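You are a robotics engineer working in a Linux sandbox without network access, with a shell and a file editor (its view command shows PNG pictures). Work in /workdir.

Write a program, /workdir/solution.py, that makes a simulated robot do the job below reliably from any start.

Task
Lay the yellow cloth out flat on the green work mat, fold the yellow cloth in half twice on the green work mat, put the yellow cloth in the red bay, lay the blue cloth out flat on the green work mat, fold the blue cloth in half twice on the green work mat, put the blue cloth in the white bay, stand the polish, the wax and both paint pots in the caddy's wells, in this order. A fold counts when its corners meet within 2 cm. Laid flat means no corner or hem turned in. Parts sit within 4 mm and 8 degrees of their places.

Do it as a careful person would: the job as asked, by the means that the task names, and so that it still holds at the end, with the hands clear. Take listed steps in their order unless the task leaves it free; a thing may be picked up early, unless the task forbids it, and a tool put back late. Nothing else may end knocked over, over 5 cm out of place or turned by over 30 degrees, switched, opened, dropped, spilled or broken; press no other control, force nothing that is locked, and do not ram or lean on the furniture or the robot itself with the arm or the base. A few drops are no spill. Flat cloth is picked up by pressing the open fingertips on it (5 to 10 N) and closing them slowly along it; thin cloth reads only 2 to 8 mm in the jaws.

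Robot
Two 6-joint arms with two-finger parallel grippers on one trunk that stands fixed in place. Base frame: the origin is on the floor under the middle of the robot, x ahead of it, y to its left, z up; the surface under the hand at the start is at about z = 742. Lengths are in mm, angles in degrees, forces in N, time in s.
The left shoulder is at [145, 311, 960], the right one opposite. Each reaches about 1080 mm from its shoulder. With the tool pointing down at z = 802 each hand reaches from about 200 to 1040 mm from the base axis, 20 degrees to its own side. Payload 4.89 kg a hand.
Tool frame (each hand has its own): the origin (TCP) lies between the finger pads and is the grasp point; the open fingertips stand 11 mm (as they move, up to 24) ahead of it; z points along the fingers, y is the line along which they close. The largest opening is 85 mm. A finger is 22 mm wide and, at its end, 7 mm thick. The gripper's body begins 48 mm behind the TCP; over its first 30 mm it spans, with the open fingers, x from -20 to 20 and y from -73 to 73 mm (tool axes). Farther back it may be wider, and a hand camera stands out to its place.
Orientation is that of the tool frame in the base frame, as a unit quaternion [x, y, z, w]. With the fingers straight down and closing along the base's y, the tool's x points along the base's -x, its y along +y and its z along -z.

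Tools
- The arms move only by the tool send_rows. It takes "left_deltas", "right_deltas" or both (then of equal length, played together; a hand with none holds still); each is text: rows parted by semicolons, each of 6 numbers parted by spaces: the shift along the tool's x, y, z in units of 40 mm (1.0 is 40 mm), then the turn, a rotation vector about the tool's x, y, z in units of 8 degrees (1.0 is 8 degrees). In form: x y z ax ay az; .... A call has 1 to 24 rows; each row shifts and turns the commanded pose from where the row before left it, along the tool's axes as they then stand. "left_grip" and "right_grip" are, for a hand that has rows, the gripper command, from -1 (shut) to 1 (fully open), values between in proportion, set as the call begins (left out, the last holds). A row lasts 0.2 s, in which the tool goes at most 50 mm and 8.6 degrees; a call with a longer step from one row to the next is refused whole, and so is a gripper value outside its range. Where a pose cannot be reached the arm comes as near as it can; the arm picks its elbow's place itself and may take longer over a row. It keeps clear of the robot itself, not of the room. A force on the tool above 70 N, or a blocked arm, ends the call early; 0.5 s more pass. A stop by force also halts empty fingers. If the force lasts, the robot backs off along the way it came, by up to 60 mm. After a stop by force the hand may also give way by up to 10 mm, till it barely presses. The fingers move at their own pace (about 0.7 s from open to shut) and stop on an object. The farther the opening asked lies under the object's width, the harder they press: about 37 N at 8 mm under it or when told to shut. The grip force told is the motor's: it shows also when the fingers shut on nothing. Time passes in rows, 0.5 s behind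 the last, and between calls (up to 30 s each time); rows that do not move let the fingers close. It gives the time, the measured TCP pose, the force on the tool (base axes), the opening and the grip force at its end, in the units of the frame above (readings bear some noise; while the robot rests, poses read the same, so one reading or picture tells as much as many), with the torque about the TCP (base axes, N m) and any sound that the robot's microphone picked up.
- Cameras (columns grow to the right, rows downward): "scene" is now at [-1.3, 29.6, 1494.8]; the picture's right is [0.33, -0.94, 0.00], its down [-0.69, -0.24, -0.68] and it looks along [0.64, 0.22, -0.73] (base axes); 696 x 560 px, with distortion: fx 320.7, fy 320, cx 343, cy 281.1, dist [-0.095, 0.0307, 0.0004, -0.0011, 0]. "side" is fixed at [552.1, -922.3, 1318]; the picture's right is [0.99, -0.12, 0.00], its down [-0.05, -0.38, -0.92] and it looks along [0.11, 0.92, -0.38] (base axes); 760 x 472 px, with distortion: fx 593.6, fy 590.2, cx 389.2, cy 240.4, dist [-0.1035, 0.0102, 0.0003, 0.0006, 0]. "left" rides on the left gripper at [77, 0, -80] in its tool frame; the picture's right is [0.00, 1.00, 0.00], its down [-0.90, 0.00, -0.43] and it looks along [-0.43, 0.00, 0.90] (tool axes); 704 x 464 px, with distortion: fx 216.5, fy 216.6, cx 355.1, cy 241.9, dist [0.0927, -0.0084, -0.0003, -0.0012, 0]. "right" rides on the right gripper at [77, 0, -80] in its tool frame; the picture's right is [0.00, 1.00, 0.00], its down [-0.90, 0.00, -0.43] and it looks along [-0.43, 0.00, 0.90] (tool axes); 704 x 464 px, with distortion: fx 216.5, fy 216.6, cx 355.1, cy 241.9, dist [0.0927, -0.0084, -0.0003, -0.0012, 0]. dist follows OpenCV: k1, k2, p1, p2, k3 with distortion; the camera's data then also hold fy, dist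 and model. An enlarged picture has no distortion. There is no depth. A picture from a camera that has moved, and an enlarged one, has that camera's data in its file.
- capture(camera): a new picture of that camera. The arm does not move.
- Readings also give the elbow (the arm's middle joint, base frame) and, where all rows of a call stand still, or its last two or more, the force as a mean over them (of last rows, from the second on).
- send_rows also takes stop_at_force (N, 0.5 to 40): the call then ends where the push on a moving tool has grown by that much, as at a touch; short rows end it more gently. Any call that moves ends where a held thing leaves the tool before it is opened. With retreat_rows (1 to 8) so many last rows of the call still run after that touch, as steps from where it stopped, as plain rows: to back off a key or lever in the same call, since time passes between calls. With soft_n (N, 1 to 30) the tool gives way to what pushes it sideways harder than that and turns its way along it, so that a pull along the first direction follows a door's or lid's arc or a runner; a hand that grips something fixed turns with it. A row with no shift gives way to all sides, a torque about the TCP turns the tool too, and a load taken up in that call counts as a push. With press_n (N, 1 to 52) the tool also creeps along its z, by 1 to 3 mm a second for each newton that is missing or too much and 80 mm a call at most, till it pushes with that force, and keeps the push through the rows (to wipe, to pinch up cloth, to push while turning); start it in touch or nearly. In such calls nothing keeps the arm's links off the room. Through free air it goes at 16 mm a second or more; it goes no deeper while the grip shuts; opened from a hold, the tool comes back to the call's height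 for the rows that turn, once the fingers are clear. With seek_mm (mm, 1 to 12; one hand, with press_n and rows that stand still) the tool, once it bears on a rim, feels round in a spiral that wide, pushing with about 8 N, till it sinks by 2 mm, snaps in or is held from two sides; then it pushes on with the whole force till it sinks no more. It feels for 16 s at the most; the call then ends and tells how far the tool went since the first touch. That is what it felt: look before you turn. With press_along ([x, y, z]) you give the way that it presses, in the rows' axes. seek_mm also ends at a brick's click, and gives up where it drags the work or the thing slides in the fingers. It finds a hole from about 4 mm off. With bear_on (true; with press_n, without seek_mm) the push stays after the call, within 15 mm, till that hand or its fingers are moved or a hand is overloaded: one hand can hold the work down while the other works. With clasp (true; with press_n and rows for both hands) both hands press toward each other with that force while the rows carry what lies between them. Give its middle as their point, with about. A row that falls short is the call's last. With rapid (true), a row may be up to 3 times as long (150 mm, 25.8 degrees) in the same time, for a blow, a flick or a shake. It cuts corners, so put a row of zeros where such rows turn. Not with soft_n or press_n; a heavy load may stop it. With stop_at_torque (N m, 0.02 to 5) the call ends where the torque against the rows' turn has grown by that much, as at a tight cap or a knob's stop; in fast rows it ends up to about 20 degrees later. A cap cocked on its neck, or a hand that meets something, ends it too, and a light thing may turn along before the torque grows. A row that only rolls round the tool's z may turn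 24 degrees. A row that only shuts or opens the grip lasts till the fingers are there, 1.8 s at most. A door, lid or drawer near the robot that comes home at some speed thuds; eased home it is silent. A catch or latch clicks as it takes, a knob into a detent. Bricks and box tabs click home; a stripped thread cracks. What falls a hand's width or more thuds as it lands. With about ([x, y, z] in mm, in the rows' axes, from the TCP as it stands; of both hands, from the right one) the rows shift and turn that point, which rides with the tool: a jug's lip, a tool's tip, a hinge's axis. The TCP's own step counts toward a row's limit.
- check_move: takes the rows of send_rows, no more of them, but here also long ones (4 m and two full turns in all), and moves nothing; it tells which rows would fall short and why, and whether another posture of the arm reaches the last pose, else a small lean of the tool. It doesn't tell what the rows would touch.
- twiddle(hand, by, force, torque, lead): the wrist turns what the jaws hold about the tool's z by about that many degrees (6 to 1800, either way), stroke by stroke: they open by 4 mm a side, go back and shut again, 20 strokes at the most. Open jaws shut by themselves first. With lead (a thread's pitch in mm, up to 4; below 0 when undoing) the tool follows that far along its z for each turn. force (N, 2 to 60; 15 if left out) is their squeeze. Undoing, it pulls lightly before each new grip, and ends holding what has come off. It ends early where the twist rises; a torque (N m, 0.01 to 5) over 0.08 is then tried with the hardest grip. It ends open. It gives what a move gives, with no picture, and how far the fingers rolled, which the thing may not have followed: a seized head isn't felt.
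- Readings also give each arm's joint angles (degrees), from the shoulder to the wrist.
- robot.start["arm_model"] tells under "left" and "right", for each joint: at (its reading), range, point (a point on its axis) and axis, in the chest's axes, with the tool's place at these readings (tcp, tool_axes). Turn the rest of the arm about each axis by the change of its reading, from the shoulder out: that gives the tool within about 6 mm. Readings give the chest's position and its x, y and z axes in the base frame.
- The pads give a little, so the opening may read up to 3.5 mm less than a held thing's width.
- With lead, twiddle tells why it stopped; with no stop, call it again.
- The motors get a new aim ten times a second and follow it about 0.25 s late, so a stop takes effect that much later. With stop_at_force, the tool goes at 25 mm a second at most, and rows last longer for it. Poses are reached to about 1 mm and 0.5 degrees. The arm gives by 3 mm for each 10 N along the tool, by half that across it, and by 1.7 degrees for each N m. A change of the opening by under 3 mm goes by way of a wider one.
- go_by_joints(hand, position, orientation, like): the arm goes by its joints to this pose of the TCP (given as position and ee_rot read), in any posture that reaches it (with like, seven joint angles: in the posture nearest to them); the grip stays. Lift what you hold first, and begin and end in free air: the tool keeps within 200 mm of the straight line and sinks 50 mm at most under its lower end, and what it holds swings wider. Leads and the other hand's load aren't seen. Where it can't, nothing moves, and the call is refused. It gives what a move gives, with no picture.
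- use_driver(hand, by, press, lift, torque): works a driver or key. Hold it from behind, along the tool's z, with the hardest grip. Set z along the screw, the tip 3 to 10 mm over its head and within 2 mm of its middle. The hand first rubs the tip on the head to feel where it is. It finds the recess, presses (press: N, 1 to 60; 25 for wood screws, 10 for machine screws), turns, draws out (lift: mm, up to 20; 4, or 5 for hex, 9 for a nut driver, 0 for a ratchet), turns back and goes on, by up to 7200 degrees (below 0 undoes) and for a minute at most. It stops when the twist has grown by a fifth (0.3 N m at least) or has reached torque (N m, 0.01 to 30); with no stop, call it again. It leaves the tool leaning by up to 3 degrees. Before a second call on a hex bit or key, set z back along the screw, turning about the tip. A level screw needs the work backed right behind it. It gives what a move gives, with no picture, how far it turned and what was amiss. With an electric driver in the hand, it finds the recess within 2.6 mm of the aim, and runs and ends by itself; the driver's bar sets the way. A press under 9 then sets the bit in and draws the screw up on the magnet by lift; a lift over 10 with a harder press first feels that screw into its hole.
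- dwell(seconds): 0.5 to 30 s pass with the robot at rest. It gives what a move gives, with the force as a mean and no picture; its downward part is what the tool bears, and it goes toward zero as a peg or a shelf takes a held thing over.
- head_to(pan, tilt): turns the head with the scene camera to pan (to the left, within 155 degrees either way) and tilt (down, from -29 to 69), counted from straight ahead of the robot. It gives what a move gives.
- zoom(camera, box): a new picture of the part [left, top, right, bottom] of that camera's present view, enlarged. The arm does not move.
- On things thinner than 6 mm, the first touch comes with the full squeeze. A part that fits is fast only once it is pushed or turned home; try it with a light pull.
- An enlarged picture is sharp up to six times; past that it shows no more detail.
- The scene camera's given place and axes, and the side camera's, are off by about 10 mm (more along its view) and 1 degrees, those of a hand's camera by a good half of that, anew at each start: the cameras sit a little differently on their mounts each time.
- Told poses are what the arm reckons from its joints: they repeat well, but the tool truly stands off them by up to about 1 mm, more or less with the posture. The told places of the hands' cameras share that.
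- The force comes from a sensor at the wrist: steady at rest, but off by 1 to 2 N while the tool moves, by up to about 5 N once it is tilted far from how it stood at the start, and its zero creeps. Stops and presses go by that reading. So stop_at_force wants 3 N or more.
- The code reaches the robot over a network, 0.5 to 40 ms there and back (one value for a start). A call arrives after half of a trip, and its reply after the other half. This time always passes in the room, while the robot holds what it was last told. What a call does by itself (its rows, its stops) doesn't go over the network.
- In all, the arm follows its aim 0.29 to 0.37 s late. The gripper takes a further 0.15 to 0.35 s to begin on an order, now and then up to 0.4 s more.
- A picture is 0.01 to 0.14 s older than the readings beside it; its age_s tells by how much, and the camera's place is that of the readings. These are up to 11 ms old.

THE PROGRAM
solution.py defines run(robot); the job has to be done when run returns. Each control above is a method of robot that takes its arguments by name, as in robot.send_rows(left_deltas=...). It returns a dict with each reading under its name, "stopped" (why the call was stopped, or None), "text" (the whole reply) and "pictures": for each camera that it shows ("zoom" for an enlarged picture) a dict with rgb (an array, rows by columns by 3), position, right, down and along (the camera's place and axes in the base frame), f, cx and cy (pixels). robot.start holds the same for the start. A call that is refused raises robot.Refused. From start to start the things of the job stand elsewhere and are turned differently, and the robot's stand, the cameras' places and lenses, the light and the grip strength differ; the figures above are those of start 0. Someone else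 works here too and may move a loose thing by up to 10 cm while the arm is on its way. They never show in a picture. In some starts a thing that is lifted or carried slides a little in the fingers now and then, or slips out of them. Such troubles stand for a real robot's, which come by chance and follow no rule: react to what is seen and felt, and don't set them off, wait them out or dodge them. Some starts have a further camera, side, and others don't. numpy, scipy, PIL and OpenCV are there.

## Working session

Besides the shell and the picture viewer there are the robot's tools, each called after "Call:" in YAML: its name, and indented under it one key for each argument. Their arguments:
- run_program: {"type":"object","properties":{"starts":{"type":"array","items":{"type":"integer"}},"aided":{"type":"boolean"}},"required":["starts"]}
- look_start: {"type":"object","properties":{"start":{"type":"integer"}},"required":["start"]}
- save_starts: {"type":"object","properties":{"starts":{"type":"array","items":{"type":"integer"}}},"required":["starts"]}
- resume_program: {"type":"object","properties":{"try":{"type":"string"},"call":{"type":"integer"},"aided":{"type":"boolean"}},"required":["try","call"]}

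Start 0 reads:
time_s: 0.0
left_position: [491.4, 585.9, 1015.3]
left_ee_rot: [0.0, 1.0, -0.001, 0.0]
left_wrist_force: [0.0, 0.0, 0.0]
left_moment: [0.0, 0.0, 0.0]
left_width: 85.2
left_grip_force: 0.0
left_joint angles: [-37.9, -3.9, 0.0, 112.7, 108.8, 89.9, -37.9]
left_elbow: [42.0, 397.0, 1384.0]
right_position: [560.4, -23.6, 991.4]
right_ee_rot: [0.0, 1.0, 0.0, 0.001]
right_wrist_force: [0.0, 0.0, 0.0]
right_moment: [0.0, 0.0, 0.0]
right_width: 85.2
right_grip_force: 0.0
right_joint angles: [26.3, 20.9, 0.0, 87.5, 108.5, 90.0, 26.3]
right_elbow: [193.0, -347.0, 1357.0]
chest position: [0.1, 0.0, 959.9]
chest axes: [[1.0, 0.0, 0.0], [0.0, 1.0, 0.0], [0.0, 0.0, 1.0]]
head pan, tilt: [19.2, 47.3]
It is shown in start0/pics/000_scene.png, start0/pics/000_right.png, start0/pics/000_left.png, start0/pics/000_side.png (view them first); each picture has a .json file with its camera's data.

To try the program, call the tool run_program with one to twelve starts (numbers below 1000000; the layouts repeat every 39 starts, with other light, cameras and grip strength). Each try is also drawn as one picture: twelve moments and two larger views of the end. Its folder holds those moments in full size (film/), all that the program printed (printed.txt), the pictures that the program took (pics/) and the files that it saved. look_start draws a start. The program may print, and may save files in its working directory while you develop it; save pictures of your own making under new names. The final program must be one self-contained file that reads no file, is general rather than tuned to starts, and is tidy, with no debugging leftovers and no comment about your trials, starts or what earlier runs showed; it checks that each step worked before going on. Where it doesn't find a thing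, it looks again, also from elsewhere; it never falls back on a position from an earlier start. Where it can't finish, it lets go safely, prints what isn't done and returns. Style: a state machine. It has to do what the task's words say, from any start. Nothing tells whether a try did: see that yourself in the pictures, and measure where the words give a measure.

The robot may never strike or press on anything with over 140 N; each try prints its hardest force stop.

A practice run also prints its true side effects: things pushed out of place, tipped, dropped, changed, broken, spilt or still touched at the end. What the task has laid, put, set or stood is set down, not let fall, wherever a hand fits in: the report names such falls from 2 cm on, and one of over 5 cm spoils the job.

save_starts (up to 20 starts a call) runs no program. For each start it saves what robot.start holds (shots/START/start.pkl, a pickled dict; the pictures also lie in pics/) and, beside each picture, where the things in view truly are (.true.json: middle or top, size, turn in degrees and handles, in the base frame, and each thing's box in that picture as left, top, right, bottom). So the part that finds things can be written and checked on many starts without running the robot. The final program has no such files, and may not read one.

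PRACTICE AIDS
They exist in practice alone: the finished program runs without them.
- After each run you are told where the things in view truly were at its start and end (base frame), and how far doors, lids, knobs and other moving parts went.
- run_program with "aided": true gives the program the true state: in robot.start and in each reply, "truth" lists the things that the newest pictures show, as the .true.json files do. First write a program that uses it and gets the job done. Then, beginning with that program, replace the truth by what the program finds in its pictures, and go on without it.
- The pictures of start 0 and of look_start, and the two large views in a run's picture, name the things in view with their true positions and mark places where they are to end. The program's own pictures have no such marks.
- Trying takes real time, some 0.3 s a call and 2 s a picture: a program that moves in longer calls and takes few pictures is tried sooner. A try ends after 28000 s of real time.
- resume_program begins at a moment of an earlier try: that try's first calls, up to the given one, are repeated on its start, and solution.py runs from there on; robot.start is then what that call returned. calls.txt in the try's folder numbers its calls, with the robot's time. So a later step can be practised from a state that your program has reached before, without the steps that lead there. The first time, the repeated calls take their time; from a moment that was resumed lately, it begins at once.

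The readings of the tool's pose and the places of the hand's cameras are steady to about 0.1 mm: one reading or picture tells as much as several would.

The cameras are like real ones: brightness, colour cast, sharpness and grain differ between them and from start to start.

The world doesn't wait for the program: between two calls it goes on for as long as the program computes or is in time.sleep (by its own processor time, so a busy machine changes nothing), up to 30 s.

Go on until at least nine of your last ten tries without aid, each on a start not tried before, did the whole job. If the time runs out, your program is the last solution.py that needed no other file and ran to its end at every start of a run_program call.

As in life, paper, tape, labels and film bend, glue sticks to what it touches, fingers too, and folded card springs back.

```bash
cd /workdir; ls -laR . | head -50; cat start0/pics/*.json; nproc; free -g; python3 -c "import cv2, scipy, numpy; print(cv2.__version__, scipy.__version__, numpy.__version__)"; pip list 2>/dev/null
```

```text
.:
total 16
drwxr-xr-x  4 agent agent 4096 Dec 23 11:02 .
drwxr-xr-x 22 root  root  4096 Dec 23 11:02 ..
drwxr-xr-x  2 agent agent 4096 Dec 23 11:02 pics
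drwxr-xr-x  3 agent agent 4096 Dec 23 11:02 start0

./pics:
total 8
drwxr-xr-x 2 agent agent 4096 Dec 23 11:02 .
drwxr-xr-x 4 agent agent 4096 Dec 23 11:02 ..

./start0:
total 12
drwxr-xr-x 3 agent agent 4096 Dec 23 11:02 .
drwxr-xr-x 4 agent agent 4096 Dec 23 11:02 ..
drwxr-xr-x 2 agent agent 4096 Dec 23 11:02 pics

./start0/pics:
total 1820
drwxr-xr-x 2 agent agent   4096 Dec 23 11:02 .
drwxr-xr-x 3 agent agent   4096 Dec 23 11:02 ..
-rw-r--r-- 1 agent agent    270 Jan  1  1970 000_left.json
-rw-r--r-- 1 agent agent 433206 Jan  1  1970 000_left.png
-rw-r--r-- 1 agent agent    274 Jan  1  1970 000_right.json
-rw-r--r-- 1 agent agent 427126 Jan  1  1970 000_right.png
-rw-r--r-- 1 agent agent    271 Jan  1  1970 000_scene.json
-rw-r--r-- 1 agent agent 512904 Jan  1  1970 000_scene.png
-rw-r--r-- 1 agent agent    275 Jan  1  1970 000_side.json
-rw-r--r-- 1 agent agent 456927 Jan  1  1970 000_side.png
{"position": [414.6, 584.7, 1095.9], "right": [0.0011, 1.0, -0.0023], "down": [0.903, -0.0, 0.4297], "along": [0.4296, -0.0026, -0.903], "f": 216.5, "cx": 355.1, "cy": 241.9, "fy": 216.6, "dist": [0.0927, -0.0084, -0.0003, -0.0012, 0], "model": "radial", "age_s": 0.027}{"position": [483.2, -22.3, 1071.3], "right": [0.0011, 1.0, 0.0002], "down": [0.9025, -0.0011, 0.4308], "along": [0.4308, -0.0004, -0.9025], "f": 216.5, "cx": 355.1, "cy": 241.9, "fy": 216.6, "dist": [0.0927, -0.0084, -0.0003, -0.0012, 0], "model": "radial", "age_s": 0.053}{"position": [-1.3, 29.6, 1494.8], "right": [0.3292, -0.9443, 0.0], "down": [-0.694, -0.2419, -0.6781], "along": [0.6404, 0.2232, -0.7349], "f": 320.7, "cx": 343.0, "cy": 281.1, "fy": 320.0, "dist": [-0.095, 0.0307, 0.0004, -0.0011, 0], "model": "radial", "age_s": 0.042}{"position": [552.1, -922.3, 1318.0], "right": [0.9926, -0.1214, 0.0], "down":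 [-0.0463, -0.3783, -0.9245], "along": [0.1123, 0.9177, -0.3812], "f": 593.6, "cx": 389.2, "cy": 240.4, "fy": 590.2, "dist": [-0.1035, 0.0102, 0.0003, 0.0006, 0], "model": "radial", "age_s": 0.049}2
               total        used        free      shared  buff/cache   available
Mem:               3           0           3           0           0           3
Swap:              0           0           0
4.12.0 1.16.1 2.3.5
```

View /workdir/start0/pics/000_scene.png

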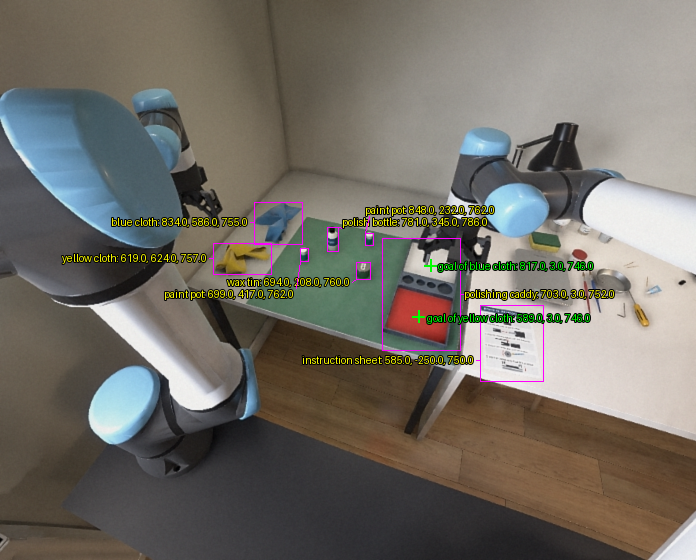

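View /workdir/start0/pics/000_right.png

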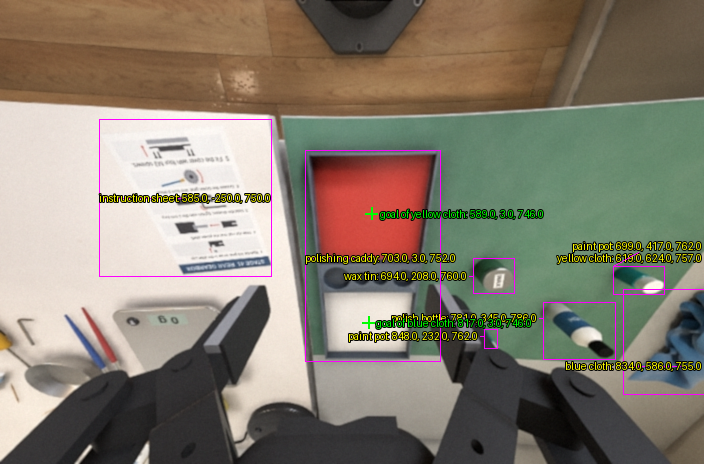

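View /workdir/start0/pics/000_left.png

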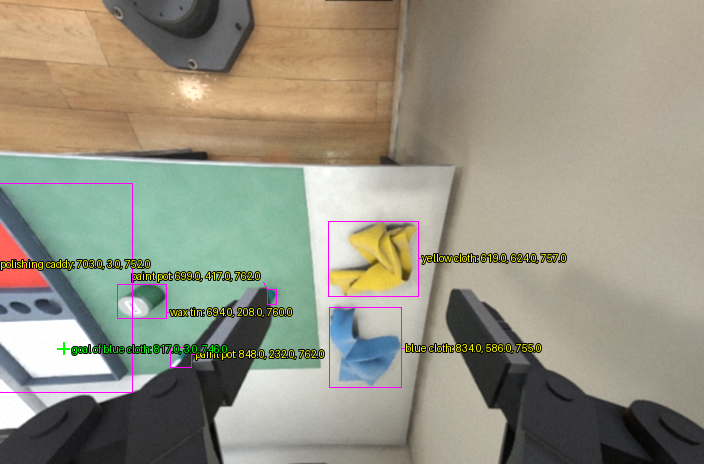

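View /workdir/start0/pics/000_side.png

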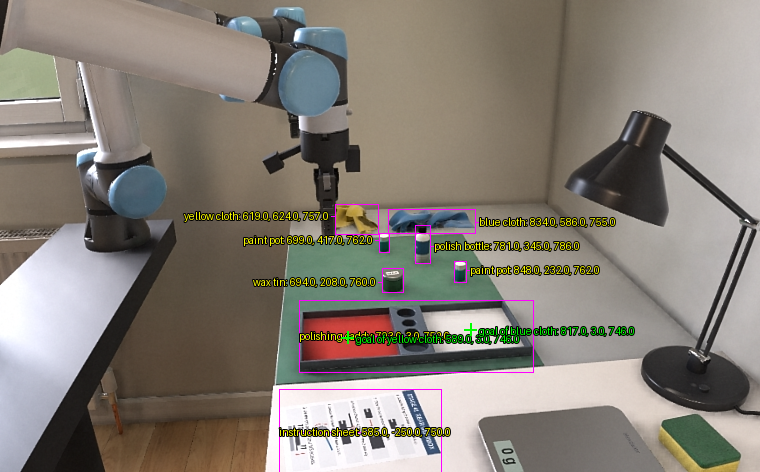

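Call:
save_starts:
  starts: [0,1,2,3,4,5,6,7,8,9,10,11,12,13,14,15,16,17,18,19]

```text
shots/0: start.pkl, pics/000_scene.true.json, pics/000_right.true.json, pics/000_left.true.json, pics/000_side.true.json
shots/1: start.pkl, pics/000_scene.true.json, pics/000_right.true.json, pics/000_left.true.json, pics/000_side.true.json
shots/2: start.pkl, pics/000_scene.true.json, pics/000_right.true.json, pics/000_left.true.json, pics/000_side.true.json
shots/3: start.pkl, pics/000_scene.true.json, pics/000_right.true.json, pics/000_left.true.json, pics/000_side.true.json
shots/4: start.pkl, pics/000_scene.true.json, pics/000_right.true.json, pics/000_left.true.json, pics/000_side.true.json
shots/5: start.pkl, pics/000_scene.true.json, pics/000_right.true.json, pics/000_left.true.json, pics/000_side.true.json
shots/6: start.pkl, pics/000_scene.true.json, pics/000_right.true.json, pics/000_left.true.json, pics/000_side.true.json
shots/7: start.pkl, pics/000_scene.true.json, pics/000_right.true.json, pics/000_left.true.json, pics/000_side.true.json
shots/8: start.pkl, pics/000_scene.true.json, pics/000_right.true.json, pics/000_left.true.json, pics/000_side.true.json
shots/9: start.pkl, pics/000_scene.true.json, pics/000_right.true.json, pics/000_left.true.json, pics/000_side.true.json
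shots/10: start.pkl, pics/000_scene.true.json, pics/000_right.true.json, pics/000_left.true.json, pics/000_side.true.json
shots/11: start.pkl, pics/000_scene.true.json, pics/000_right.true.json, pics/000_left.true.json, pics/000_side.true.json
shots/12: start.pkl, pics/000_scene.true.json, pics/000_right.true.json, pics/000_left.true.json, pics/000_side.true.json
shots/13: start.pkl, pics/000_scene.true.json, pics/000_right.true.json, pics/000_left.true.json, pics/000_side.true.json
shots/14: start.pkl, pics/000_scene.true.json, pics/000_right.true.json, pics/000_left.true.json, pics/000_side.true.json
shots/15: start.pkl, pics/000_scene.true.json, pics/000_right.true.json, pics/000_left.true.json, pics/000_side.true.json
shots/16: start.pkl, pics/000_scene.true.json, pics/000_right.true.json, pics/000_left.true.json, pics/000_side.true.json
shots/17: start.pkl, pics/000_scene.true.json, pics/000_right.true.json, pics/000_left.true.json, pics/000_side.true.json
shots/18: start.pkl, pics/000_scene.true.json, pics/000_right.true.json, pics/000_left.true.json, pics/000_side.true.json
shots/19: start.pkl, pics/000_scene.true.json, pics/000_right.true.json, pics/000_left.true.json, pics/000_side.true.json
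```

```bash
cd /workdir; ls shots/0 shots/0/pics; cat shots/0/pics/000_scene.true.json; echo; python3 -c "
import pickle
d=pickle.load(open('shots/0/start.pkl','rb'))
for k,v in d.items():
    if k=='pictures':
        for c,p in v.items(): print(c,{a:(b if a!='rgb' else b.shape) for a,b in p.items()})
    else: print(k,':',v)
"
```

```text
shots/0:
pics
start.pkl

shots/0/pics:
000_left.json
000_left.png
000_left.true.json
000_right.json
000_right.png
000_right.true.json
000_scene.json
000_scene.png
000_scene.true.json
000_side.json
000_side.png
000_side.true.json
{"time_s": 0.0, "things": [{"name": "yellow cloth", "centre": [619.0, 624.0, 757.0], "corners": [[698.0, 563.0, 745.0], [636.0, 687.0, 751.0], [554.0, 681.0, 745.0], [647.0, 536.0, 743.0]], "top_z": 788.0, "own_corners": [[560.0, 692.0, 741.0], [588.0, 608.0, 741.0], [656.0, 532.0, 741.0], [615.0, 626.0, 762.0]], "lies_open": 0.23, "box": [213, 243, 271, 274]}, {"name": "green work mat", "top": [690.0, 195.0, 742.0], "size": [610.0, 446.0], "yaw": -90.0}, {"name": "red bay", "top": [589.0, 3.0, 746.0], "size": [166.0, 166.0], "yaw": -90.0}, {"name": "blue cloth", "centre": [834.0, 586.0, 755.0], "corners": [[963.0, 546.0, 741.0], [925.0, 649.0, 752.0], [729.0, 586.0, 747.0], [732.0, 544.0, 748.0]], "top_z": 787.0, "own_corners": [[729.0, 586.0, 747.0], [820.0, 567.0, 743.0], [963.0, 546.0, 741.0], [814.0, 678.0, 742.0]], "lies_open": 0.32, "box": [254, 202, 302, 244]}, {"name": "white bay", "top": [817.0, 3.0, 746.0], "size": [166.0, 166.0], "yaw": -90.0}, {"name": "polish bottle", "centre": [781.0, 345.0, 786.0], "size": [33.0, 33.0, 88.0], "yaw": -105.0, "tilt": 0, "foot_top_z": [742.0, 830.0], "box": [327, 227, 338, 251]}, {"name": "wax tin", "centre": [694.0, 208.0, 760.0], "size": [44.0, 44.0, 36.0], "yaw":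 8.0, "tilt": 0, "foot_top_z": [742.0, 778.0], "box": [356, 262, 370, 279]}, {"name": "paint pot", "centre": [848.0, 232.0, 762.0], "size": [25.0, 25.0, 40.0], "yaw": 93.0, "tilt": 0, "foot_top_z": [742.0, 782.0], "box": [365, 233, 373, 245]}, {"name": "paint pot", "centre": [699.0, 417.0, 762.0], "size": [25.0, 25.0, 40.0], "yaw": 98.0, "tilt": 0, "foot_top_z": [742.0, 782.0], "box": [300, 248, 308, 261]}, {"name": "polishing caddy", "centre": [703.0, 3.0, 752.0], "size": [176.0, 404.0, 20.0], "yaw": -90.0, "tilt": 0, "foot_top_z": [742.0, 762.0], "box": [382, 238, 460, 350]}, {"name": "instruction sheet", "centre": [585.0, -250.0, 750.0], "corners": [[697.0, -313.0, 750.0], [682.0, -165.0, 750.0], [473.0, -187.0, 750.0], [488.0, -335.0, 750.0]], "top_z": 751.0, "own_corners": [[473.0, -187.0, 750.0], [488.0, -335.0, 750.0], [697.0, -313.0, 750.0], [682.0, -165.0, 750.0]], "lies_open": 1.0, "box": [480, 305, 543, 381]}]}
stopped : None
text : time_s: 0.0
left_position: [491.4, 585.9, 1015.3]
left_ee_rot: [0.0, 1.0, -0.001, 0.0]
left_wrist_force: [0.0, 0.0, 0.0]
left_moment: [0.0, 0.0, 0.0]
left_width: 85.2
left_grip_force: 0.0
left_joint angles: [-37.9, -3.9, 0.0, 112.7, 108.8, 89.9, -37.9]
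left_elbow: [42.0, 397.0, 1384.0]
right_position: [560.4, -23.6, 991.4]
right_ee_rot: [0.0, 1.0, 0.0, 0.001]
right_wrist_force: [0.0, 0.0, 0.0]
right_moment: [0.0, 0.0, 0.0]
right_width: 85.2
right_grip_force: 0.0
right_joint angles: [26.3, 20.9, 0.0, 87.5, 108.5, 90.0, 26.3]
right_elbow: [193.0, -347.0, 1357.0]
chest position: [0.1, 0.0, 959.9]
chest axes: [[1.0, 0.0, 0.0], [0.0, 1.0, 0.0], [0.0, 0.0, 1.0]]
head pan, tilt: [19.2, 47.3]
time_s : 0.0
left_position : [491.4, 585.9, 1015.3]
left_ee_rot : [0.0, 1.0, -0.001, 0.0]
left_wrist_force : [0.0, 0.0, 0.0]
left_moment : [0.0, 0.0, 0.0]
left_width : 85.2
left_grip_force : 0.0
left_joint angles : [-37.9, -3.9, 0.0, 112.7, 108.8, 89.9, -37.9]
left_elbow : [42.0, 397.0, 1384.0]
right_position : [560.4, -23.6, 991.4]
right_ee_rot : [0.0, 1.0, 0.0, 0.001]
right_wrist_force : [0.0, 0.0, 0.0]
right_moment : [0.0, 0.0, 0.0]
right_width : 85.2
right_grip_force : 0.0
right_joint angles : [26.3, 20.9, 0.0, 87.5, 108.5, 90.0, 26.3]
right_elbow : [193.0, -347.0, 1357.0]
chest position : [0.1, 0.0, 959.9]
chest axes : [[1.0, 0.0, 0.0], [0.0, 1.0, 0.0], [0.0, 0.0, 1.0]]
head pan, tilt : [19.2, 47.3]
scene {'position': array([-1.3000e+00,  2.9600e+01,  1.4948e+03]), 'right': array([ 0.3292, -0.9443,  0.    ]), 'down': array([-0.694 , -0.2419, -0.6781]), 'along': array([ 0.6404,  0.2232, -0.7349]), 'f': 320.7, 'cx': 343.0, 'cy': 281.1, 'fy': 320.0, 'dist': array([-0.095 ,  0.0307,  0.0004, -0.0011,  0.    ]), 'model': 'radial', 'age_s': 0.042, 'rgb': (560, 696, 3)}
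right {'position': array([ 483.2,  -22.3, 1071.3]), 'right': array([1.1e-03, 1.0e+00, 2.0e-04]), 'down': array([ 0.9025, -0.0011,  0.4308]), 'along': array([ 4.308e-01, -4.000e-04, -9.025e-01]), 'f': 216.5, 'cx': 355.1, 'cy': 241.9, 'fy': 216.6, 'dist': array([ 0.0927, -0.0084, -0.0003, -0.0012,  0.    ]), 'model': 'radial', 'age_s': 0.053, 'rgb': (464, 704, 3)}
left {'position': array([ 414.6,  584.7, 1095.9]), 'right': array([ 0.0011,  1.    , -0.0023]), 'down': array([ 0.903 , -0.    ,  0.4297]), 'along': array([ 0.4296, -0.0026, -0.903 ]), 'f': 216.5, 'cx': 355.1, 'cy': 241.9, 'fy': 216.6, 'dist': array([ 0.0927, -0.0084, -0.0003, -0.0012,  0.    ]), 'model': 'radial', 'age_s': 0.027, 'rgb': (464, 704, 3)}
side {'position': array([ 552.1, -922.3, 1318. ]), 'right': array([ 0.9926, -0.1214,  0.    ]), 'down': array([-0.0463, -0.3783, -0.9245]), 'along': array([ 0.1123,  0.9177, -0.3812]), 'f': 593.6, 'cx': 389.2, 'cy': 240.4, 'fy': 590.2, 'dist': array([-0.1035,  0.0102,  0.0003,  0.0006,  0.    ]), 'model': 'radial', 'age_s': 0.049, 'rgb': (472, 760, 3)}
arm_model : {'left': {'at': [-37.94, -3.89, 0.0, 112.73, 108.8, 89.92, -37.93], 'range': [[-170.0, 170.0], [-95.0, 112.0], [0.0, 0.0], [2.0, 164.0], [-66.0, 273.0], [-170.0, 170.0], [-175.0, 175.0]], 'point': [[60.0, 420.0, 0.0], [144.9, 311.2, 0.0], [144.9, 311.2, 0.0], [41.6, 396.8, 424.0], [334.2, 624.9, 297.4], [412.3, 524.7, 297.4], [491.1, 586.1, 197.3]], 'axis': [[0.0, 0.0, -1.0], [-0.6149, 0.7886, 0.0], [0.0, 0.0, 0.0], [-0.6149, 0.7886, 0.0], [0.6149, -0.7886, 0.0], [0.7886, 0.6149, -0.0008], [-0.0002, 0.0016, 1.0]], 'slides': [False, False, False, False, False, False, False], 'tcp': [491.2, 585.8, 55.3], 'tool_axes': [[-1.0, -0.0001, -0.0002], [-0.0001, 1.0, -0.0016], [0.0002, -0.0016, -1.0]]}, 'right': {'at':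 [26.27, 20.92, 0.0, 87.48, 108.51, 90.01, 26.28], 'range': [[-170.0, 170.0], [-95.0, 112.0], [0.0, 0.0], [2.0, 164.0], [-66.0, 273.0], [-170.0, 170.0], [-175.0, 175.0]], 'point': [[60.0, -420.0, 0.0], [-1.1, -296.3, 0.0], [-1.1, -296.3, 0.0], [193.0, -346.5, 397.0], [526.5, -181.9, 273.2], [470.3, -68.0, 273.2], [560.2, -23.7, 173.4]], 'axis': [[0.0, 0.0, 1.0], [-0.4426, 0.8967, 0.0], [0.0, 0.0, 0.0], [-0.4426, 0.8967, 0.0], [0.4426, -0.8967, 0.0], [-0.8967, -0.4426, -0.0018], [0.0017, 0.0007, -1.0]], 'slides': [False, False, False, False, False, False, False], 'tcp': [560.4, -23.6, 31.4], 'tool_axes': [[-1.0, 0.0002, -0.0017], [0.0002, 1.0, 0.0007], [0.0017, 0.0007, -1.0]]}}
```

```bash
cd /workdir; mkdir -p dev; cat > dev/montage.py <<'E'
import sys,cv2,numpy as np
def montage(ims,cols,scale=1.0,labels=None):
    ims=[cv2.resize(i,None,fx=scale,fy=scale,interpolation=cv2.INTER_AREA if scale<1 else cv2.INTER_CUBIC) if scale!=1 else i.copy() for i in ims]
    h=max(i.shape[0] for i in ims);w=max(i.shape[1] for i in ims)
    rows=(len(ims)+cols-1)//cols
    M=np.zeros((rows*h,cols*w,3),np.uint8)
    for k,i in enumerate(ims):
        if i.ndim==2:i=cv2.cvtColor(i,cv2.COLOR_GRAY2BGR)
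        if labels: cv2.putText(i,str(labels[k]),(5,18),0,0.55,(255,0,255),2)
        M[k//cols*h:k//cols*h+i.shape[0],k%cols*w:k%cols*w+i.shape[1]]=i
    return M
if __name__=='__main__':
    out,cols,scale=sys.argv[1],int(sys.argv[2]),float(sys.argv[3])
    fs=sys.argv[4:]
    cv2.imwrite(out,montage([cv2.imread(f) for f in fs],cols,scale,[f[-28:] for f in fs]))
E
python3 dev/montage.py /tmp/m.png 4 0.7 $(for i in 1 2 3 4 5 6 7 8 9 10 11 12; do echo shots/$i/pics/000_scene.png; done)
```

```text
(no output)
```

View /tmp/m.png

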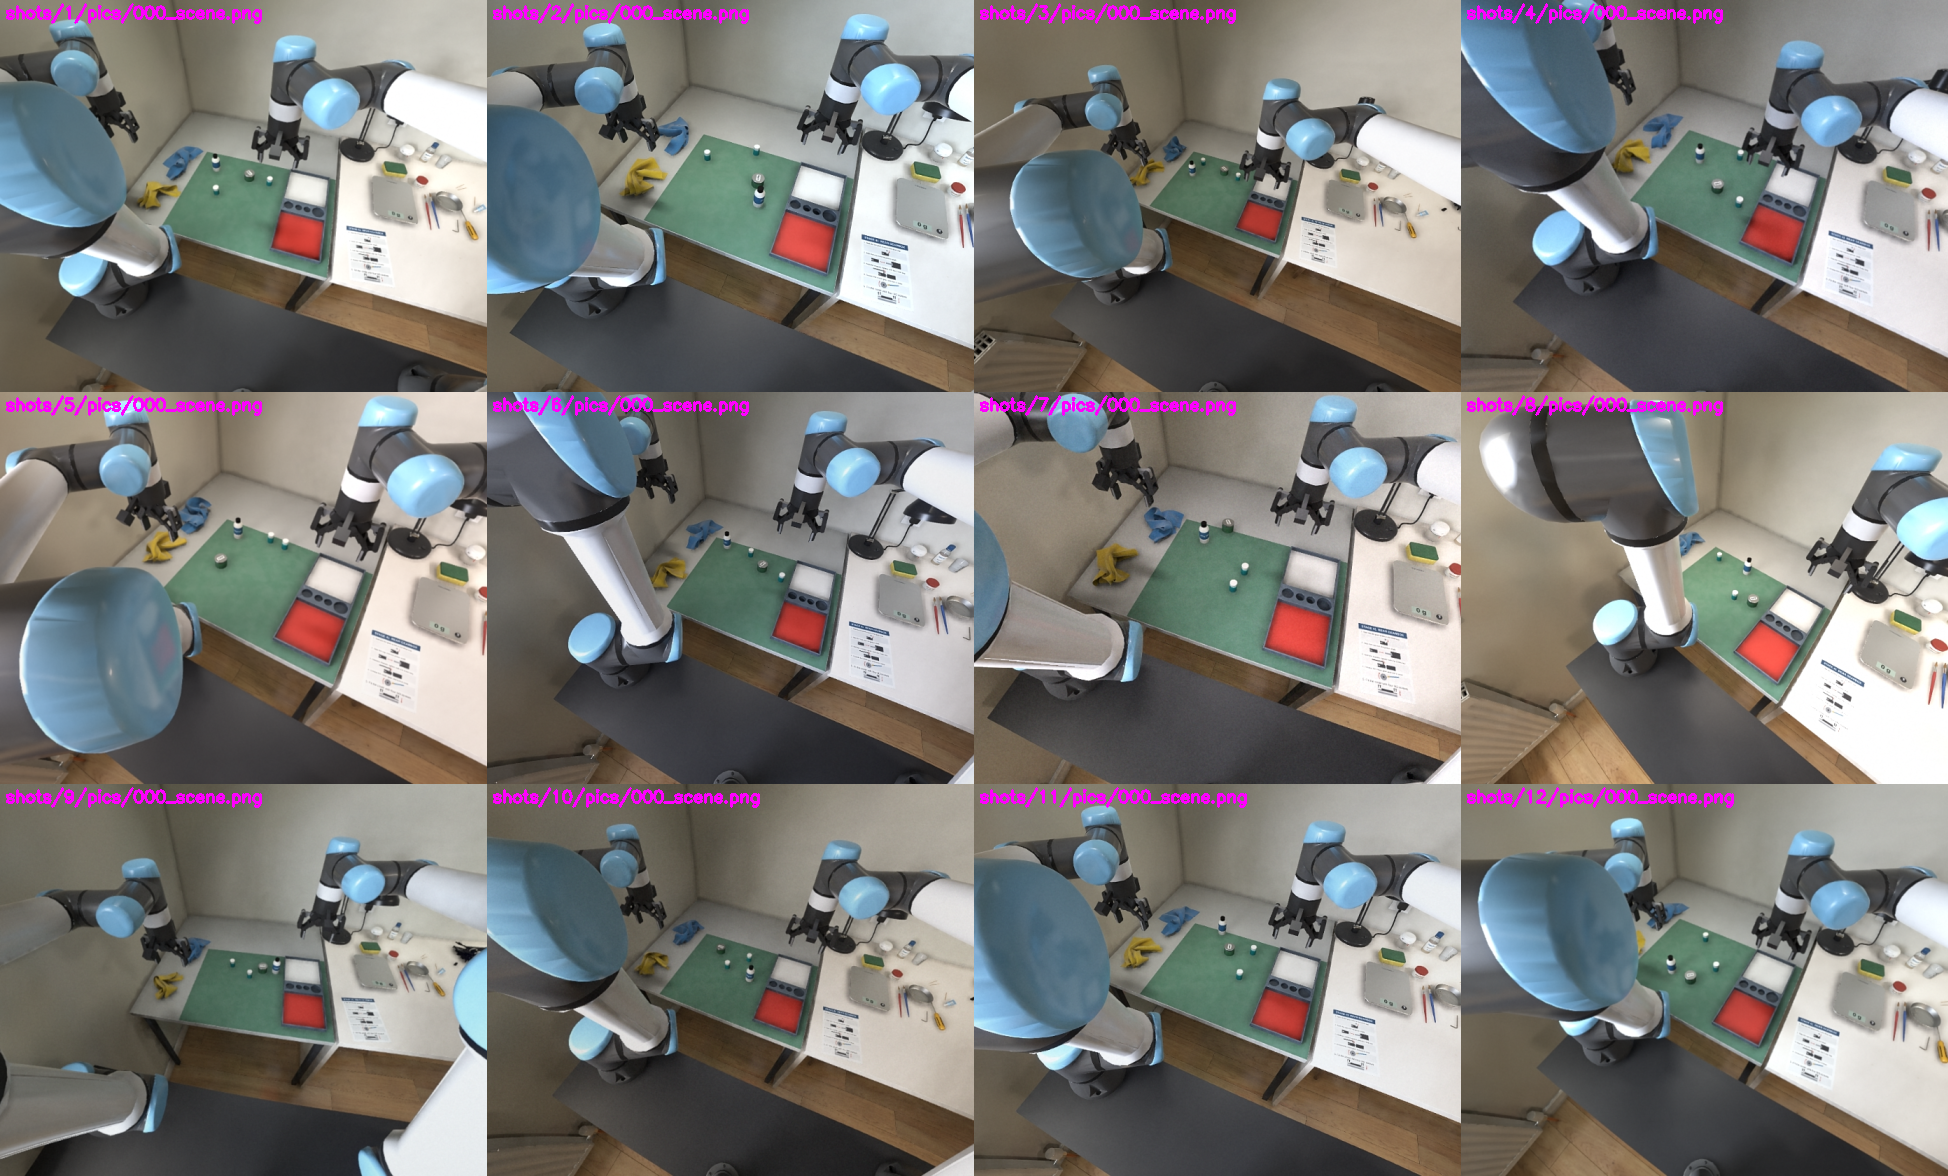

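```bash
cd /workdir; cat > dev/tab.py <<'E'
import json,glob,pickle,sys,numpy as np
for s in sorted(int(p.split('/')[-1]) for p in glob.glob('shots/*')):
    th={}
    for f in glob.glob(f'shots/{s}/pics/*.true.json'):
        for t in json.load(open(f))['things']:
            th[(t['name'],tuple(t.get('centre',t.get('top'))))]=t
    d=pickle.load(open(f'shots/{s}/start.pkl','rb'))
    print('==',s,list(d['pictures']),'L',d['left_position'],d['left_ee_rot'],'R',d['right_position'],d['right_ee_rot'],'chest',d['chest position'],d['head pan, tilt'])
    print('   cams',[(c,p['rgb'].shape[:2],p['f'],list(p['position'])if c=='scene' else '') for c,p in d['pictures'].items()].__repr__().replace('np.float64',''))
    o=[]
    for (n,c),t in sorted(th.items()):
        if 'bay' in n or 'sheet' in n: continue
        o.append(f"{n} {[int(x) for x in c]} {t.get('size','') if s<2 else ''} {t.get('yaw','') if 'mat' in n or 'caddy' in n else ''}")
    print('   ','; '.join(o))
E
python3 dev/tab.py; cat shots/*/pics/*.true.json | grep -o '"name": "[a-z ]*", "[a-z]*": [^]]*], "size": [^]]*]' | sed 's/"\(centre\|top\)": [^]]*],//' | sort | uniq -c
```

```text
== 0 ['scene', 'right', 'left', 'side'] L [491.4, 585.9, 1015.3] [0.0, 1.0, -0.001, 0.0] R [560.4, -23.6, 991.4] [0.0, 1.0, 0.0, 0.001] chest [0.1, 0.0, 959.9] [19.2, 47.3]
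   cams [('scene', (560, 696), 320.7, [(-1.3), (29.6), (1494.8)]), ('right', (464, 704), 216.5, ''), ('left', (464, 704), 216.5, ''), ('side', (472, 760), 593.6, '')]
    blue cloth [834, 586, 755]  ; green work mat [690, 195, 742] [610.0, 446.0] -90.0; paint pot [699, 417, 762] [25.0, 25.0, 40.0] ; paint pot [848, 232, 762] [25.0, 25.0, 40.0] ; polish bottle [781, 345, 786] [33.0, 33.0, 88.0] ; polishing caddy [703, 3, 752] [176.0, 404.0, 20.0] -90.0; wax tin [694, 208, 760] [44.0, 44.0, 36.0] ; yellow cloth [619, 624, 757]  
== 1 ['scene', 'right', 'left', 'side'] L [428.9, 555.3, 1064.3] [0.0, 1.0, 0.0, 0.0] R [468.3, 74.2, 1053.9] [0.0, 1.0, 0.0, 0.001] chest [-0.0, 0.1, 960.0] [17.9, 52.7]
   cams [('scene', (560, 696), 324.7, [(-6.5), (25.7), (1486.5)]), ('right', (464, 704), 216.5, ''), ('left', (464, 704), 216.5, ''), ('side', (472, 760), 538.8, '')]
    blue cloth [648, 536, 755]  ; green work mat [540, 145, 742] [610.0, 446.0] -90.0; paint pot [537, 312, 762] [25.0, 25.0, 40.0] ; paint pot [650, 114, 762] [25.0, 25.0, 40.0] ; polish bottle [669, 364, 786] [33.0, 33.0, 88.0] ; polishing caddy [553, -47, 752] [176.0, 404.0, 20.0] -90.0; wax tin [658, 205, 760] [44.0, 44.0, 36.0] ; yellow cloth [447, 550, 758]  
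== 2 ['scene', 'right', 'left', 'side'] L [413.4, 472.0, 989.2] [0.0, 1.0, 0.0, 0.0] R [560.7, 0.7, 1027.5] [0.0, 1.0, 0.0, 0.0] chest [0.0, 0.0, 960.0] [23.5, 53.9]
   cams [('scene', (560, 696), 388.0, [(-10.7), (32.8), (1484.8)]), ('right', (464, 704), 216.5, ''), ('left', (464, 704), 216.5, ''), ('side', (472, 760), 593.6, '')]
    blue cloth [707, 547, 755]  ; green work mat [540, 145, 742]  -90.0; paint pot [644, 379, 762]  ; paint pot [744, 216, 762]  ; polish bottle [520, 132, 786]  ; polishing caddy [553, -47, 752]  -90.0; wax tin [600, 162, 760]  ; yellow cloth [447, 556, 754]  
== 3 ['scene', 'right', 'left', 'side'] L [396.6, 522.4, 1044.7] [0.001, 1.0, 0.0, 0.0] R [467.4, 80.5, 1045.7] [0.0, 1.0, 0.0, 0.0] chest [0.0, 0.1, 960.0] [23.4, 48.5]
   cams [('scene', (560, 696), 295.6, [(-4.9), (35.0), (1492.8)]), ('right', (464, 704), 216.5, ''), ('left', (464, 704), 216.5, ''), ('side', (472, 760), 530.7, '')]
    blue cloth [812, 651, 760]  ; green work mat [640, 245, 742]  -90.0; paint pot [746, 232, 762]  ; paint pot [783, 449, 762]  ; polish bottle [688, 466, 786]  ; polishing caddy [653, 53, 752]  -90.0; wax tin [761, 314, 760]  ; yellow cloth [577, 703, 756]  
== 4 ['scene', 'right', 'left', 'side'] L [459.6, 566.6, 1066.6] [0.001, 1.0, 0.0, 0.0] R [465.6, 91.1, 1001.1] [0.001, 1.0, 0.0, 0.0] chest [0.1, 0.0, 960.0] [26.9, 54.3]
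   cams [('scene', (560, 696), 353.8, [(-13.2), (37.0), (1484.3)]), ('right', (464, 704), 216.5, ''), ('left', (464, 704), 216.5, ''), ('side', (472, 760), 473.8, '')]
    blue cloth [702, 605, 754]  ; green work mat [540, 195, 742]  -90.0; paint pot [489, 148, 762]  ; paint pot [705, 232, 762]  ; polish bottle [618, 370, 786]  ; polishing caddy [553, 3, 752]  -90.0; wax tin [518, 246, 760]  ; yellow cloth [486, 639, 756]  
== 5 ['scene', 'right', 'left', 'side'] L [349.5, 488.7, 1021.7] [0.001, 1.0, -0.001, 0.0] R [470.0, 61.8, 1061.7] [0.0, 1.0, 0.0, 0.0] chest [-0.1, -0.2, 960.0] [29.4, 53.0]
   cams [('scene', (560, 696), 396.7, [(-13.5), (40.8), (1486.1)]), ('right', (464, 704), 216.5, ''), ('left', (464, 704), 216.5, ''), ('side', (472, 760), 572.7, '')]
    blue cloth [705, 671, 756]  ; green work mat [540, 245, 742]  -90.0; paint pot [728, 271, 762]  ; paint pot [733, 334, 762]  ; polish bottle [698, 459, 786]  ; polishing caddy [553, 53, 752]  -90.0; wax tin [534, 437, 760]  ; yellow cloth [487, 678, 755]  
== 6 ['scene', 'right', 'left', 'side'] L [573.6, 567.9, 1043.1] [0.0, 1.0, 0.0, 0.0] R [556.3, 71.0, 1048.0] [0.0, 1.0, 0.0, 0.001] chest [-0.1, 0.0, 960.1] [23.9, 53.7]
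   cams [('scene', (560, 696), 308.9, [(-10.7), (33.3), (1485.1)]), ('right', (464, 704), 216.5, ''), ('left', (464, 704), 216.5, ''), ('side', (472, 760), 530.5, '')]
    blue cloth [748, 534, 754]  ; green work mat [540, 145, 742]  -90.0; paint pot [625, 79, 762]  ; paint pot [712, 249, 762]  ; polish bottle [725, 375, 786]  ; polishing caddy [553, -47, 752]  -90.0; wax tin [653, 173, 760]  ; yellow cloth [445, 548, 756]  
== 7 ['scene', 'right', 'left', 'side'] L [452.1, 409.6, 1038.8] [0.002, 1.0, 0.002, 0.001] R [560.7, 3.9, 982.4] [0.0, 1.0, 0.0, 0.001] chest [-0.1, 0.0, 959.9] [20.8, 56.2]
   cams [('scene', (560, 696), 385.6, [(-11.9), (28.2), (1481.6)]), ('right', (464, 704), 216.5, ''), ('left', (464, 704), 216.5, ''), ('side', (472, 760), 593.6, '')]
    blue cloth [655, 469, 755]  ; green work mat [490, 95, 742]  -90.0; paint pot [468, 132, 762]  ; paint pot [545, 117, 762]  ; polish bottle [636, 297, 786]  ; polishing caddy [503, -97, 752]  -90.0; wax tin [720, 235, 760]  ; yellow cloth [406, 541, 757]  
== 8 ['scene', 'right', 'left', 'side'] L [461.6, 654.3, 1076.6] [0.0, 1.0, -0.001, 0.0] R [470.4, 60.1, 1080.9] [0.001, 1.0, -0.001, -0.001] chest [-0.1, -0.0, 959.9] [41.6, 49.5]
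   cams [('scene', (560, 696), 312.7, [(-20.8), (57.8), (1491.3)]), ('right', (464, 704), 216.5, ''), ('left', (464, 704), 216.5, ''), ('side', (472, 760), 515.6, '')]
    blue cloth [609, 731, 754]  ; green work mat [490, 295, 742]  -90.0; paint pot [503, 333, 762]  ; paint pot [649, 529, 762]  ; polish bottle [665, 378, 786]  ; polishing caddy [503, 103, 752]  -90.0; wax tin [529, 259, 760]  ; yellow cloth [375, 711, 756]  
== 9 ['scene', 'right', 'left', 'side'] L [456.1, 325.5, 1034.9] [0.0, 1.0, 0.0, 0.0] R [633.9, -131.8, 1051.9] [0.0, 1.0, 0.0, 0.0] chest [-0.0, -0.1, 960.1] [9.2, 48.1]
   cams [('scene', (560, 696), 301.6, [(1.6), (14.2), (1493.4)]), ('right', (464, 704), 216.5, ''), ('left', (464, 704), 216.5, ''), ('side', (472, 760), 536.9, '')]
    blue cloth [835, 431, 754]  ; green work mat [640, 45, 742]  -90.0; paint pot [694, 103, 762]  ; paint pot [756, 197, 762]  ; polish bottle [751, -18, 786]  ; polishing caddy [653, -147, 752]  -90.0; wax tin [745, 46, 760]  ; yellow cloth [577, 478, 757]  
== 10 ['scene', 'right', 'left', 'side'] L [462.0, 530.4, 1039.2] [0.0, 1.0, 0.0, 0.0] R [559.9, -4.5, 1042.3] [0.0, 1.0, 0.0, 0.0] chest [-0.0, -0.1, 960.1] [23.7, 50.9]
   cams [('scene', (560, 696), 295.4, [(-7.6), (34.4), (1489.3)]), ('right', (464, 704), 216.5, ''), ('left', (464, 704), 216.5, ''), ('side', (472, 760), 495.7, '')]
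    blue cloth [768, 607, 755]  ; green work mat [590, 195, 742]  -90.0; paint pot [626, 295, 762]  ; paint pot [714, 216, 762]  ; polish bottle [599, 173, 786]  ; polishing caddy [603, 3, 752]  -90.0; wax tin [714, 369, 760]  ; yellow cloth [487, 644, 760]  
== 11 ['scene', 'right', 'left', 'side'] L [426.2, 501.3, 1025.7] [-0.001, 1.0, 0.0, 0.0] R [558.3, 50.1, 1018.5] [0.0, 1.0, 0.0, 0.001] chest [-0.0, -0.0, 960.1] [24.5, 51.3]
   cams [('scene', (560, 696), 349.9, [(-8.5), (35.3), (1488.6)]), ('right', (464, 704), 216.5, ''), ('left', (464, 704), 216.5, ''), ('side', (472, 760), 593.6, '')]
    blue cloth [784, 588, 753]  ; green work mat [590, 195, 742]  -90.0; paint pot [585, 196, 762]  ; paint pot [735, 189, 762]  ; polish bottle [805, 360, 786]  ; polishing caddy [603, 3, 752]  -90.0; wax tin [698, 282, 760]  ; yellow cloth [529, 625, 754]  
== 12 ['scene', 'right', 'left', 'side'] L [405.0, 499.4, 988.2] [0.0, 1.0, 0.0, 0.0] R [464.7, 93.8, 1021.3] [0.0, 1.0, 0.0, 0.0] chest [0.1, 0.0, 960.1] [30.5, 53.8]
   cams [('scene', (560, 696), 331.8, [(-15.1), (41.8), (1485.0)]), ('right', (464, 704), 216.5, ''), ('left', (464, 704), 216.5, ''), ('side', (472, 760), 524.4, '')]
    blue cloth [694, 679, 755]  ; green work mat [490, 295, 742]  -90.0; paint pot [522, 295, 762]  ; paint pot [649, 417, 762]  ; polish bottle [427, 443, 786]  ; polishing caddy [503, 103, 752]  -90.0; wax tin [425, 355, 760]  ; yellow cloth [425, 711, 754]  
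== 13 ['scene', 'right', 'left', 'side'] L [352.3, 480.7, 1059.2] [0.0, 1.0, 0.0, 0.0] R [557.3, 57.8, 1042.6] [0.001, 1.0, 0.001, 0.0] chest [-0.1, -0.1, 960.1] [23.3, 50.6]
   cams [('scene', (560, 696), 315.2, [(-7.0), (33.9), (1489.6)]), ('right', (464, 704), 216.5, ''), ('left', (464, 704), 216.5, ''), ('side', (472, 760), 516.0, '')]
    blue cloth [740, 594, 755]  ; green work mat [590, 195, 742]  -90.0; paint pot [738, 318, 762]  ; paint pot [786, 394, 762]  ; polish bottle [627, 395, 786]  ; polishing caddy [603, 3, 752]  -90.0; wax tin [778, 145, 760]  ; yellow cloth [511, 653, 756]  
== 14 ['scene', 'right', 'left', 'side'] L [383.9, 472.3, 990.9] [-0.001, 1.0, 0.001, 0.0] R [560.6, 6.5, 1002.4] [0.0, 1.0, 0.0, 0.0] chest [-0.1, -0.0, 960.1] [32.6, 54.0]
   cams [('scene', (560, 696), 357.7, [(-16.9), (44.2), (1484.8)]), ('right', (464, 704), 216.5, ''), ('left', (464, 704), 216.5, ''), ('side', (472, 760), 546.4, '')]
    blue cloth [632, 688, 753]  ; desk lamp [846, -125, 978]  ; green work mat [490, 295, 742]  -90.0; paint pot [551, 322, 762]  ; paint pot [601, 457, 762]  ; parts scale [665, -250, 759]  ; parts scale tare button [579, -305, 769]  ; polish bottle [615, 387, 786]  ; polishing caddy [503, 103, 752]  -90.0; wax tin [693, 338, 760]  ; yellow cloth [387, 692, 759]  
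== 15 ['scene', 'right', 'left', 'side'] L [402.6, 515.6, 1034.8] [0.0, 1.0, 0.0, 0.0] R [561.1, 0.2, 1010.1] [0.0, 1.0, 0.0, 0.001] chest [-0.1, 0.1, 960.0] [20.6, 53.7]
   cams [('scene', (560, 696), 387.7, [(-8.9), (29.1), (1485.1)]), ('right', (464, 704), 216.5, ''), ('left', (464, 704), 216.5, ''), ('side', (472, 760), 593.6, '')]
    blue cloth [661, 549, 755]  ; green work mat [540, 145, 742]  -90.0; paint pot [586, 250, 762]  ; paint pot [608, 398, 762]  ; polish bottle [702, 213, 786]  ; polishing caddy [553, -47, 752]  -90.0; wax tin [746, 332, 760]  ; yellow cloth [449, 553, 755]  
== 16 ['scene', 'right', 'left', 'side'] L [446.2, 468.1, 1059.0] [0.0, 1.0, 0.0, 0.0] R [559.9, 22.5, 1069.8] [0.0, 1.0, 0.001, 0.0] chest [0.1, -0.0, 959.7] [20.5, 56.2]
   cams [('scene', (560, 696), 371.4, [(-11.8), (27.8), (1481.6)]), ('right', (464, 704), 216.5, ''), ('left', (464, 704), 216.5, ''), ('side', (472, 760), 538.9, '')]
    blue cloth [652, 477, 756]  ; green work mat [490, 95, 742]  -90.0; paint pot [485, 66, 762]  ; paint pot [593, 327, 762]  ; polish bottle [562, 169, 786]  ; polishing caddy [503, -97, 752]  -90.0; wax tin [630, 199, 760]  ; yellow cloth [427, 522, 759]  
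== 17 ['scene', 'right', 'left', 'side'] L [551.1, 583.1, 1055.8] [0.0, 1.0, 0.0, 0.0] R [467.9, 80.9, 1063.0] [0.0, 1.0, 0.0, 0.0] chest [0.2, -0.1, 960.0] [28.8, 56.1]
   cams [('scene', (560, 696), 294.4, [(-16.4), (38.4), (1481.7)]), ('right', (464, 704), 216.5, ''), ('left', (464, 704), 216.5, ''), ('side', (472, 760), 522.8, '')]
    blue cloth [627, 607, 753]  ; green work mat [490, 195, 742]  -90.0; paint pot [477, 299, 762]  ; paint pot [632, 358, 762]  ; polish bottle [559, 427, 786]  ; polishing caddy [503, 3, 752]  -90.0; wax tin [624, 151, 760]  ; yellow cloth [423, 618, 758]  
== 18 ['scene', 'right', 'left', 'side'] L [423.1, 656.9, 993.0] [0.0, 1.0, 0.0, 0.0] R [558.2, 51.2, 1018.2] [0.0, 1.0, 0.001, 0.001] chest [0.1, -0.1, 960.1] [30.3, 54.2]
   cams [('scene', (560, 696), 294.4, [(-15.4), (41.2), (1484.4)]), ('right', (464, 704), 216.5, ''), ('left', (464, 704), 216.5, ''), ('side', (472, 760), 564.5, '')]
    blue cloth [648, 684, 755]  ; desk lamp [846, -125, 978]  ; green work mat [490, 295, 742]  -90.0; paint pot [433, 261, 762]  ; paint pot [586, 462, 762]  ; parts scale [665, -250, 759]  ; parts scale tare button [579, -305, 769]  ; polish bottle [641, 456, 786]  ; polishing caddy [503, 103, 752]  -90.0; wax tin [680, 329, 760]  ; yellow cloth [421, 742, 756]  
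== 19 ['scene', 'right', 'left', 'side'] L [346.7, 483.9, 1060.6] [0.001, 1.0, 0.0, 0.0] R [557.8, 51.6, 1039.2] [0.0, 1.0, 0.001, 0.0] chest [0.0, 0.0, 959.9] [25.7, 51.0]
   cams [('scene', (560, 696), 329.4, [(-8.9), (37.1), (1489.1)]), ('right', (464, 704), 216.5, ''), ('left', (464, 704), 216.5, ''), ('side', (472, 760), 537.7, '')]
    blue cloth [758, 579, 756]  ; green work mat [590, 195, 742]  -90.0; paint pot [668, 153, 762]  ; paint pot [707, 231, 762]  ; polish bottle [752, 336, 786]  ; polishing caddy [603, 3, 752]  -90.0; wax tin [749, 166, 760]  ; yellow cloth [512, 661, 758]  
      8 "name": "desk lamp",  "size": [170.0, 374.0, 456.0]
     80 "name": "green work mat",  "size": [610.0, 446.0]
    160 "name": "paint pot",  "size": [25.0, 25.0, 40.0]
      8 "name": "parts scale",  "size": [170.0, 220.0, 18.0]
     80 "name": "polish bottle",  "size": [33.0, 33.0, 88.0]
     80 "name": "polishing caddy",  "size": [176.0, 404.0, 20.0]
     80 "name": "red bay",  "size": [166.0, 166.0]
     80 "name": "wax tin",  "size": [44.0, 44.0, 36.0]
     80 "name": "white bay",  "size": [166.0, 166.0]
```

Call:
save_starts:
  starts: [20,21,22,23,24,25,26,27,28,29,30,31,32,33,34,35,36,37,38]

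```text
shots/20: start.pkl, pics/000_scene.true.json, pics/000_right.true.json, pics/000_left.true.json, pics/000_side.true.json
shots/21: start.pkl, pics/000_scene.true.json, pics/000_right.true.json, pics/000_left.true.json, pics/000_side.true.json
shots/22: start.pkl, pics/000_scene.true.json, pics/000_right.true.json, pics/000_left.true.json, pics/000_side.true.json
shots/23: start.pkl, pics/000_scene.true.json, pics/000_right.true.json, pics/000_left.true.json, pics/000_side.true.json
shots/24: start.pkl, pics/000_scene.true.json, pics/000_right.true.json, pics/000_left.true.json, pics/000_side.true.json
shots/25: start.pkl, pics/000_scene.true.json, pics/000_right.true.json, pics/000_left.true.json, pics/000_side.true.json
shots/26: start.pkl, pics/000_scene.true.json, pics/000_right.true.json, pics/000_left.true.json, pics/000_side.true.json
shots/27: start.pkl, pics/000_scene.true.json, pics/000_right.true.json, pics/000_left.true.json, pics/000_side.true.json
shots/28: start.pkl, pics/000_scene.true.json, pics/000_right.true.json, pics/000_left.true.json, pics/000_side.true.json
shots/29: start.pkl, pics/000_scene.true.json, pics/000_right.true.json, pics/000_left.true.json, pics/000_side.true.json
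shots/30: start.pkl, pics/000_scene.true.json, pics/000_right.true.json, pics/000_left.true.json, pics/000_side.true.json
shots/31: start.pkl, pics/000_scene.true.json, pics/000_right.true.json, pics/000_left.true.json, pics/000_side.true.json
shots/32: start.pkl, pics/000_scene.true.json, pics/000_right.true.json, pics/000_left.true.json, pics/000_side.true.json
shots/33: start.pkl, pics/000_scene.true.json, pics/000_right.true.json, pics/000_left.true.json, pics/000_side.true.json
shots/34: start.pkl, pics/000_scene.true.json, pics/000_right.true.json, pics/000_left.true.json, pics/000_side.true.json
shots/35: start.pkl, pics/000_scene.true.json, pics/000_right.true.json, pics/000_left.true.json, pics/000_side.true.json
shots/36: start.pkl, pics/000_scene.true.json, pics/000_right.true.json, pics/000_left.true.json, pics/000_side.true.json
shots/37: start.pkl, pics/000_scene.true.json, pics/000_right.true.json, pics/000_left.true.json, pics/000_side.true.json
shots/38: start.pkl, pics/000_scene.true.json, pics/000_right.true.json, pics/000_left.true.json, pics/000_side.true.json
```

```bash
cd /workdir; python3 dev/montage.py /tmp/m.png 3 0.9 $(for i in 1 2 3 4 5 6 7 8 9 10 11 12; do echo shots/$i/pics/000_left.png; done)
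```

```text
(no output)
```

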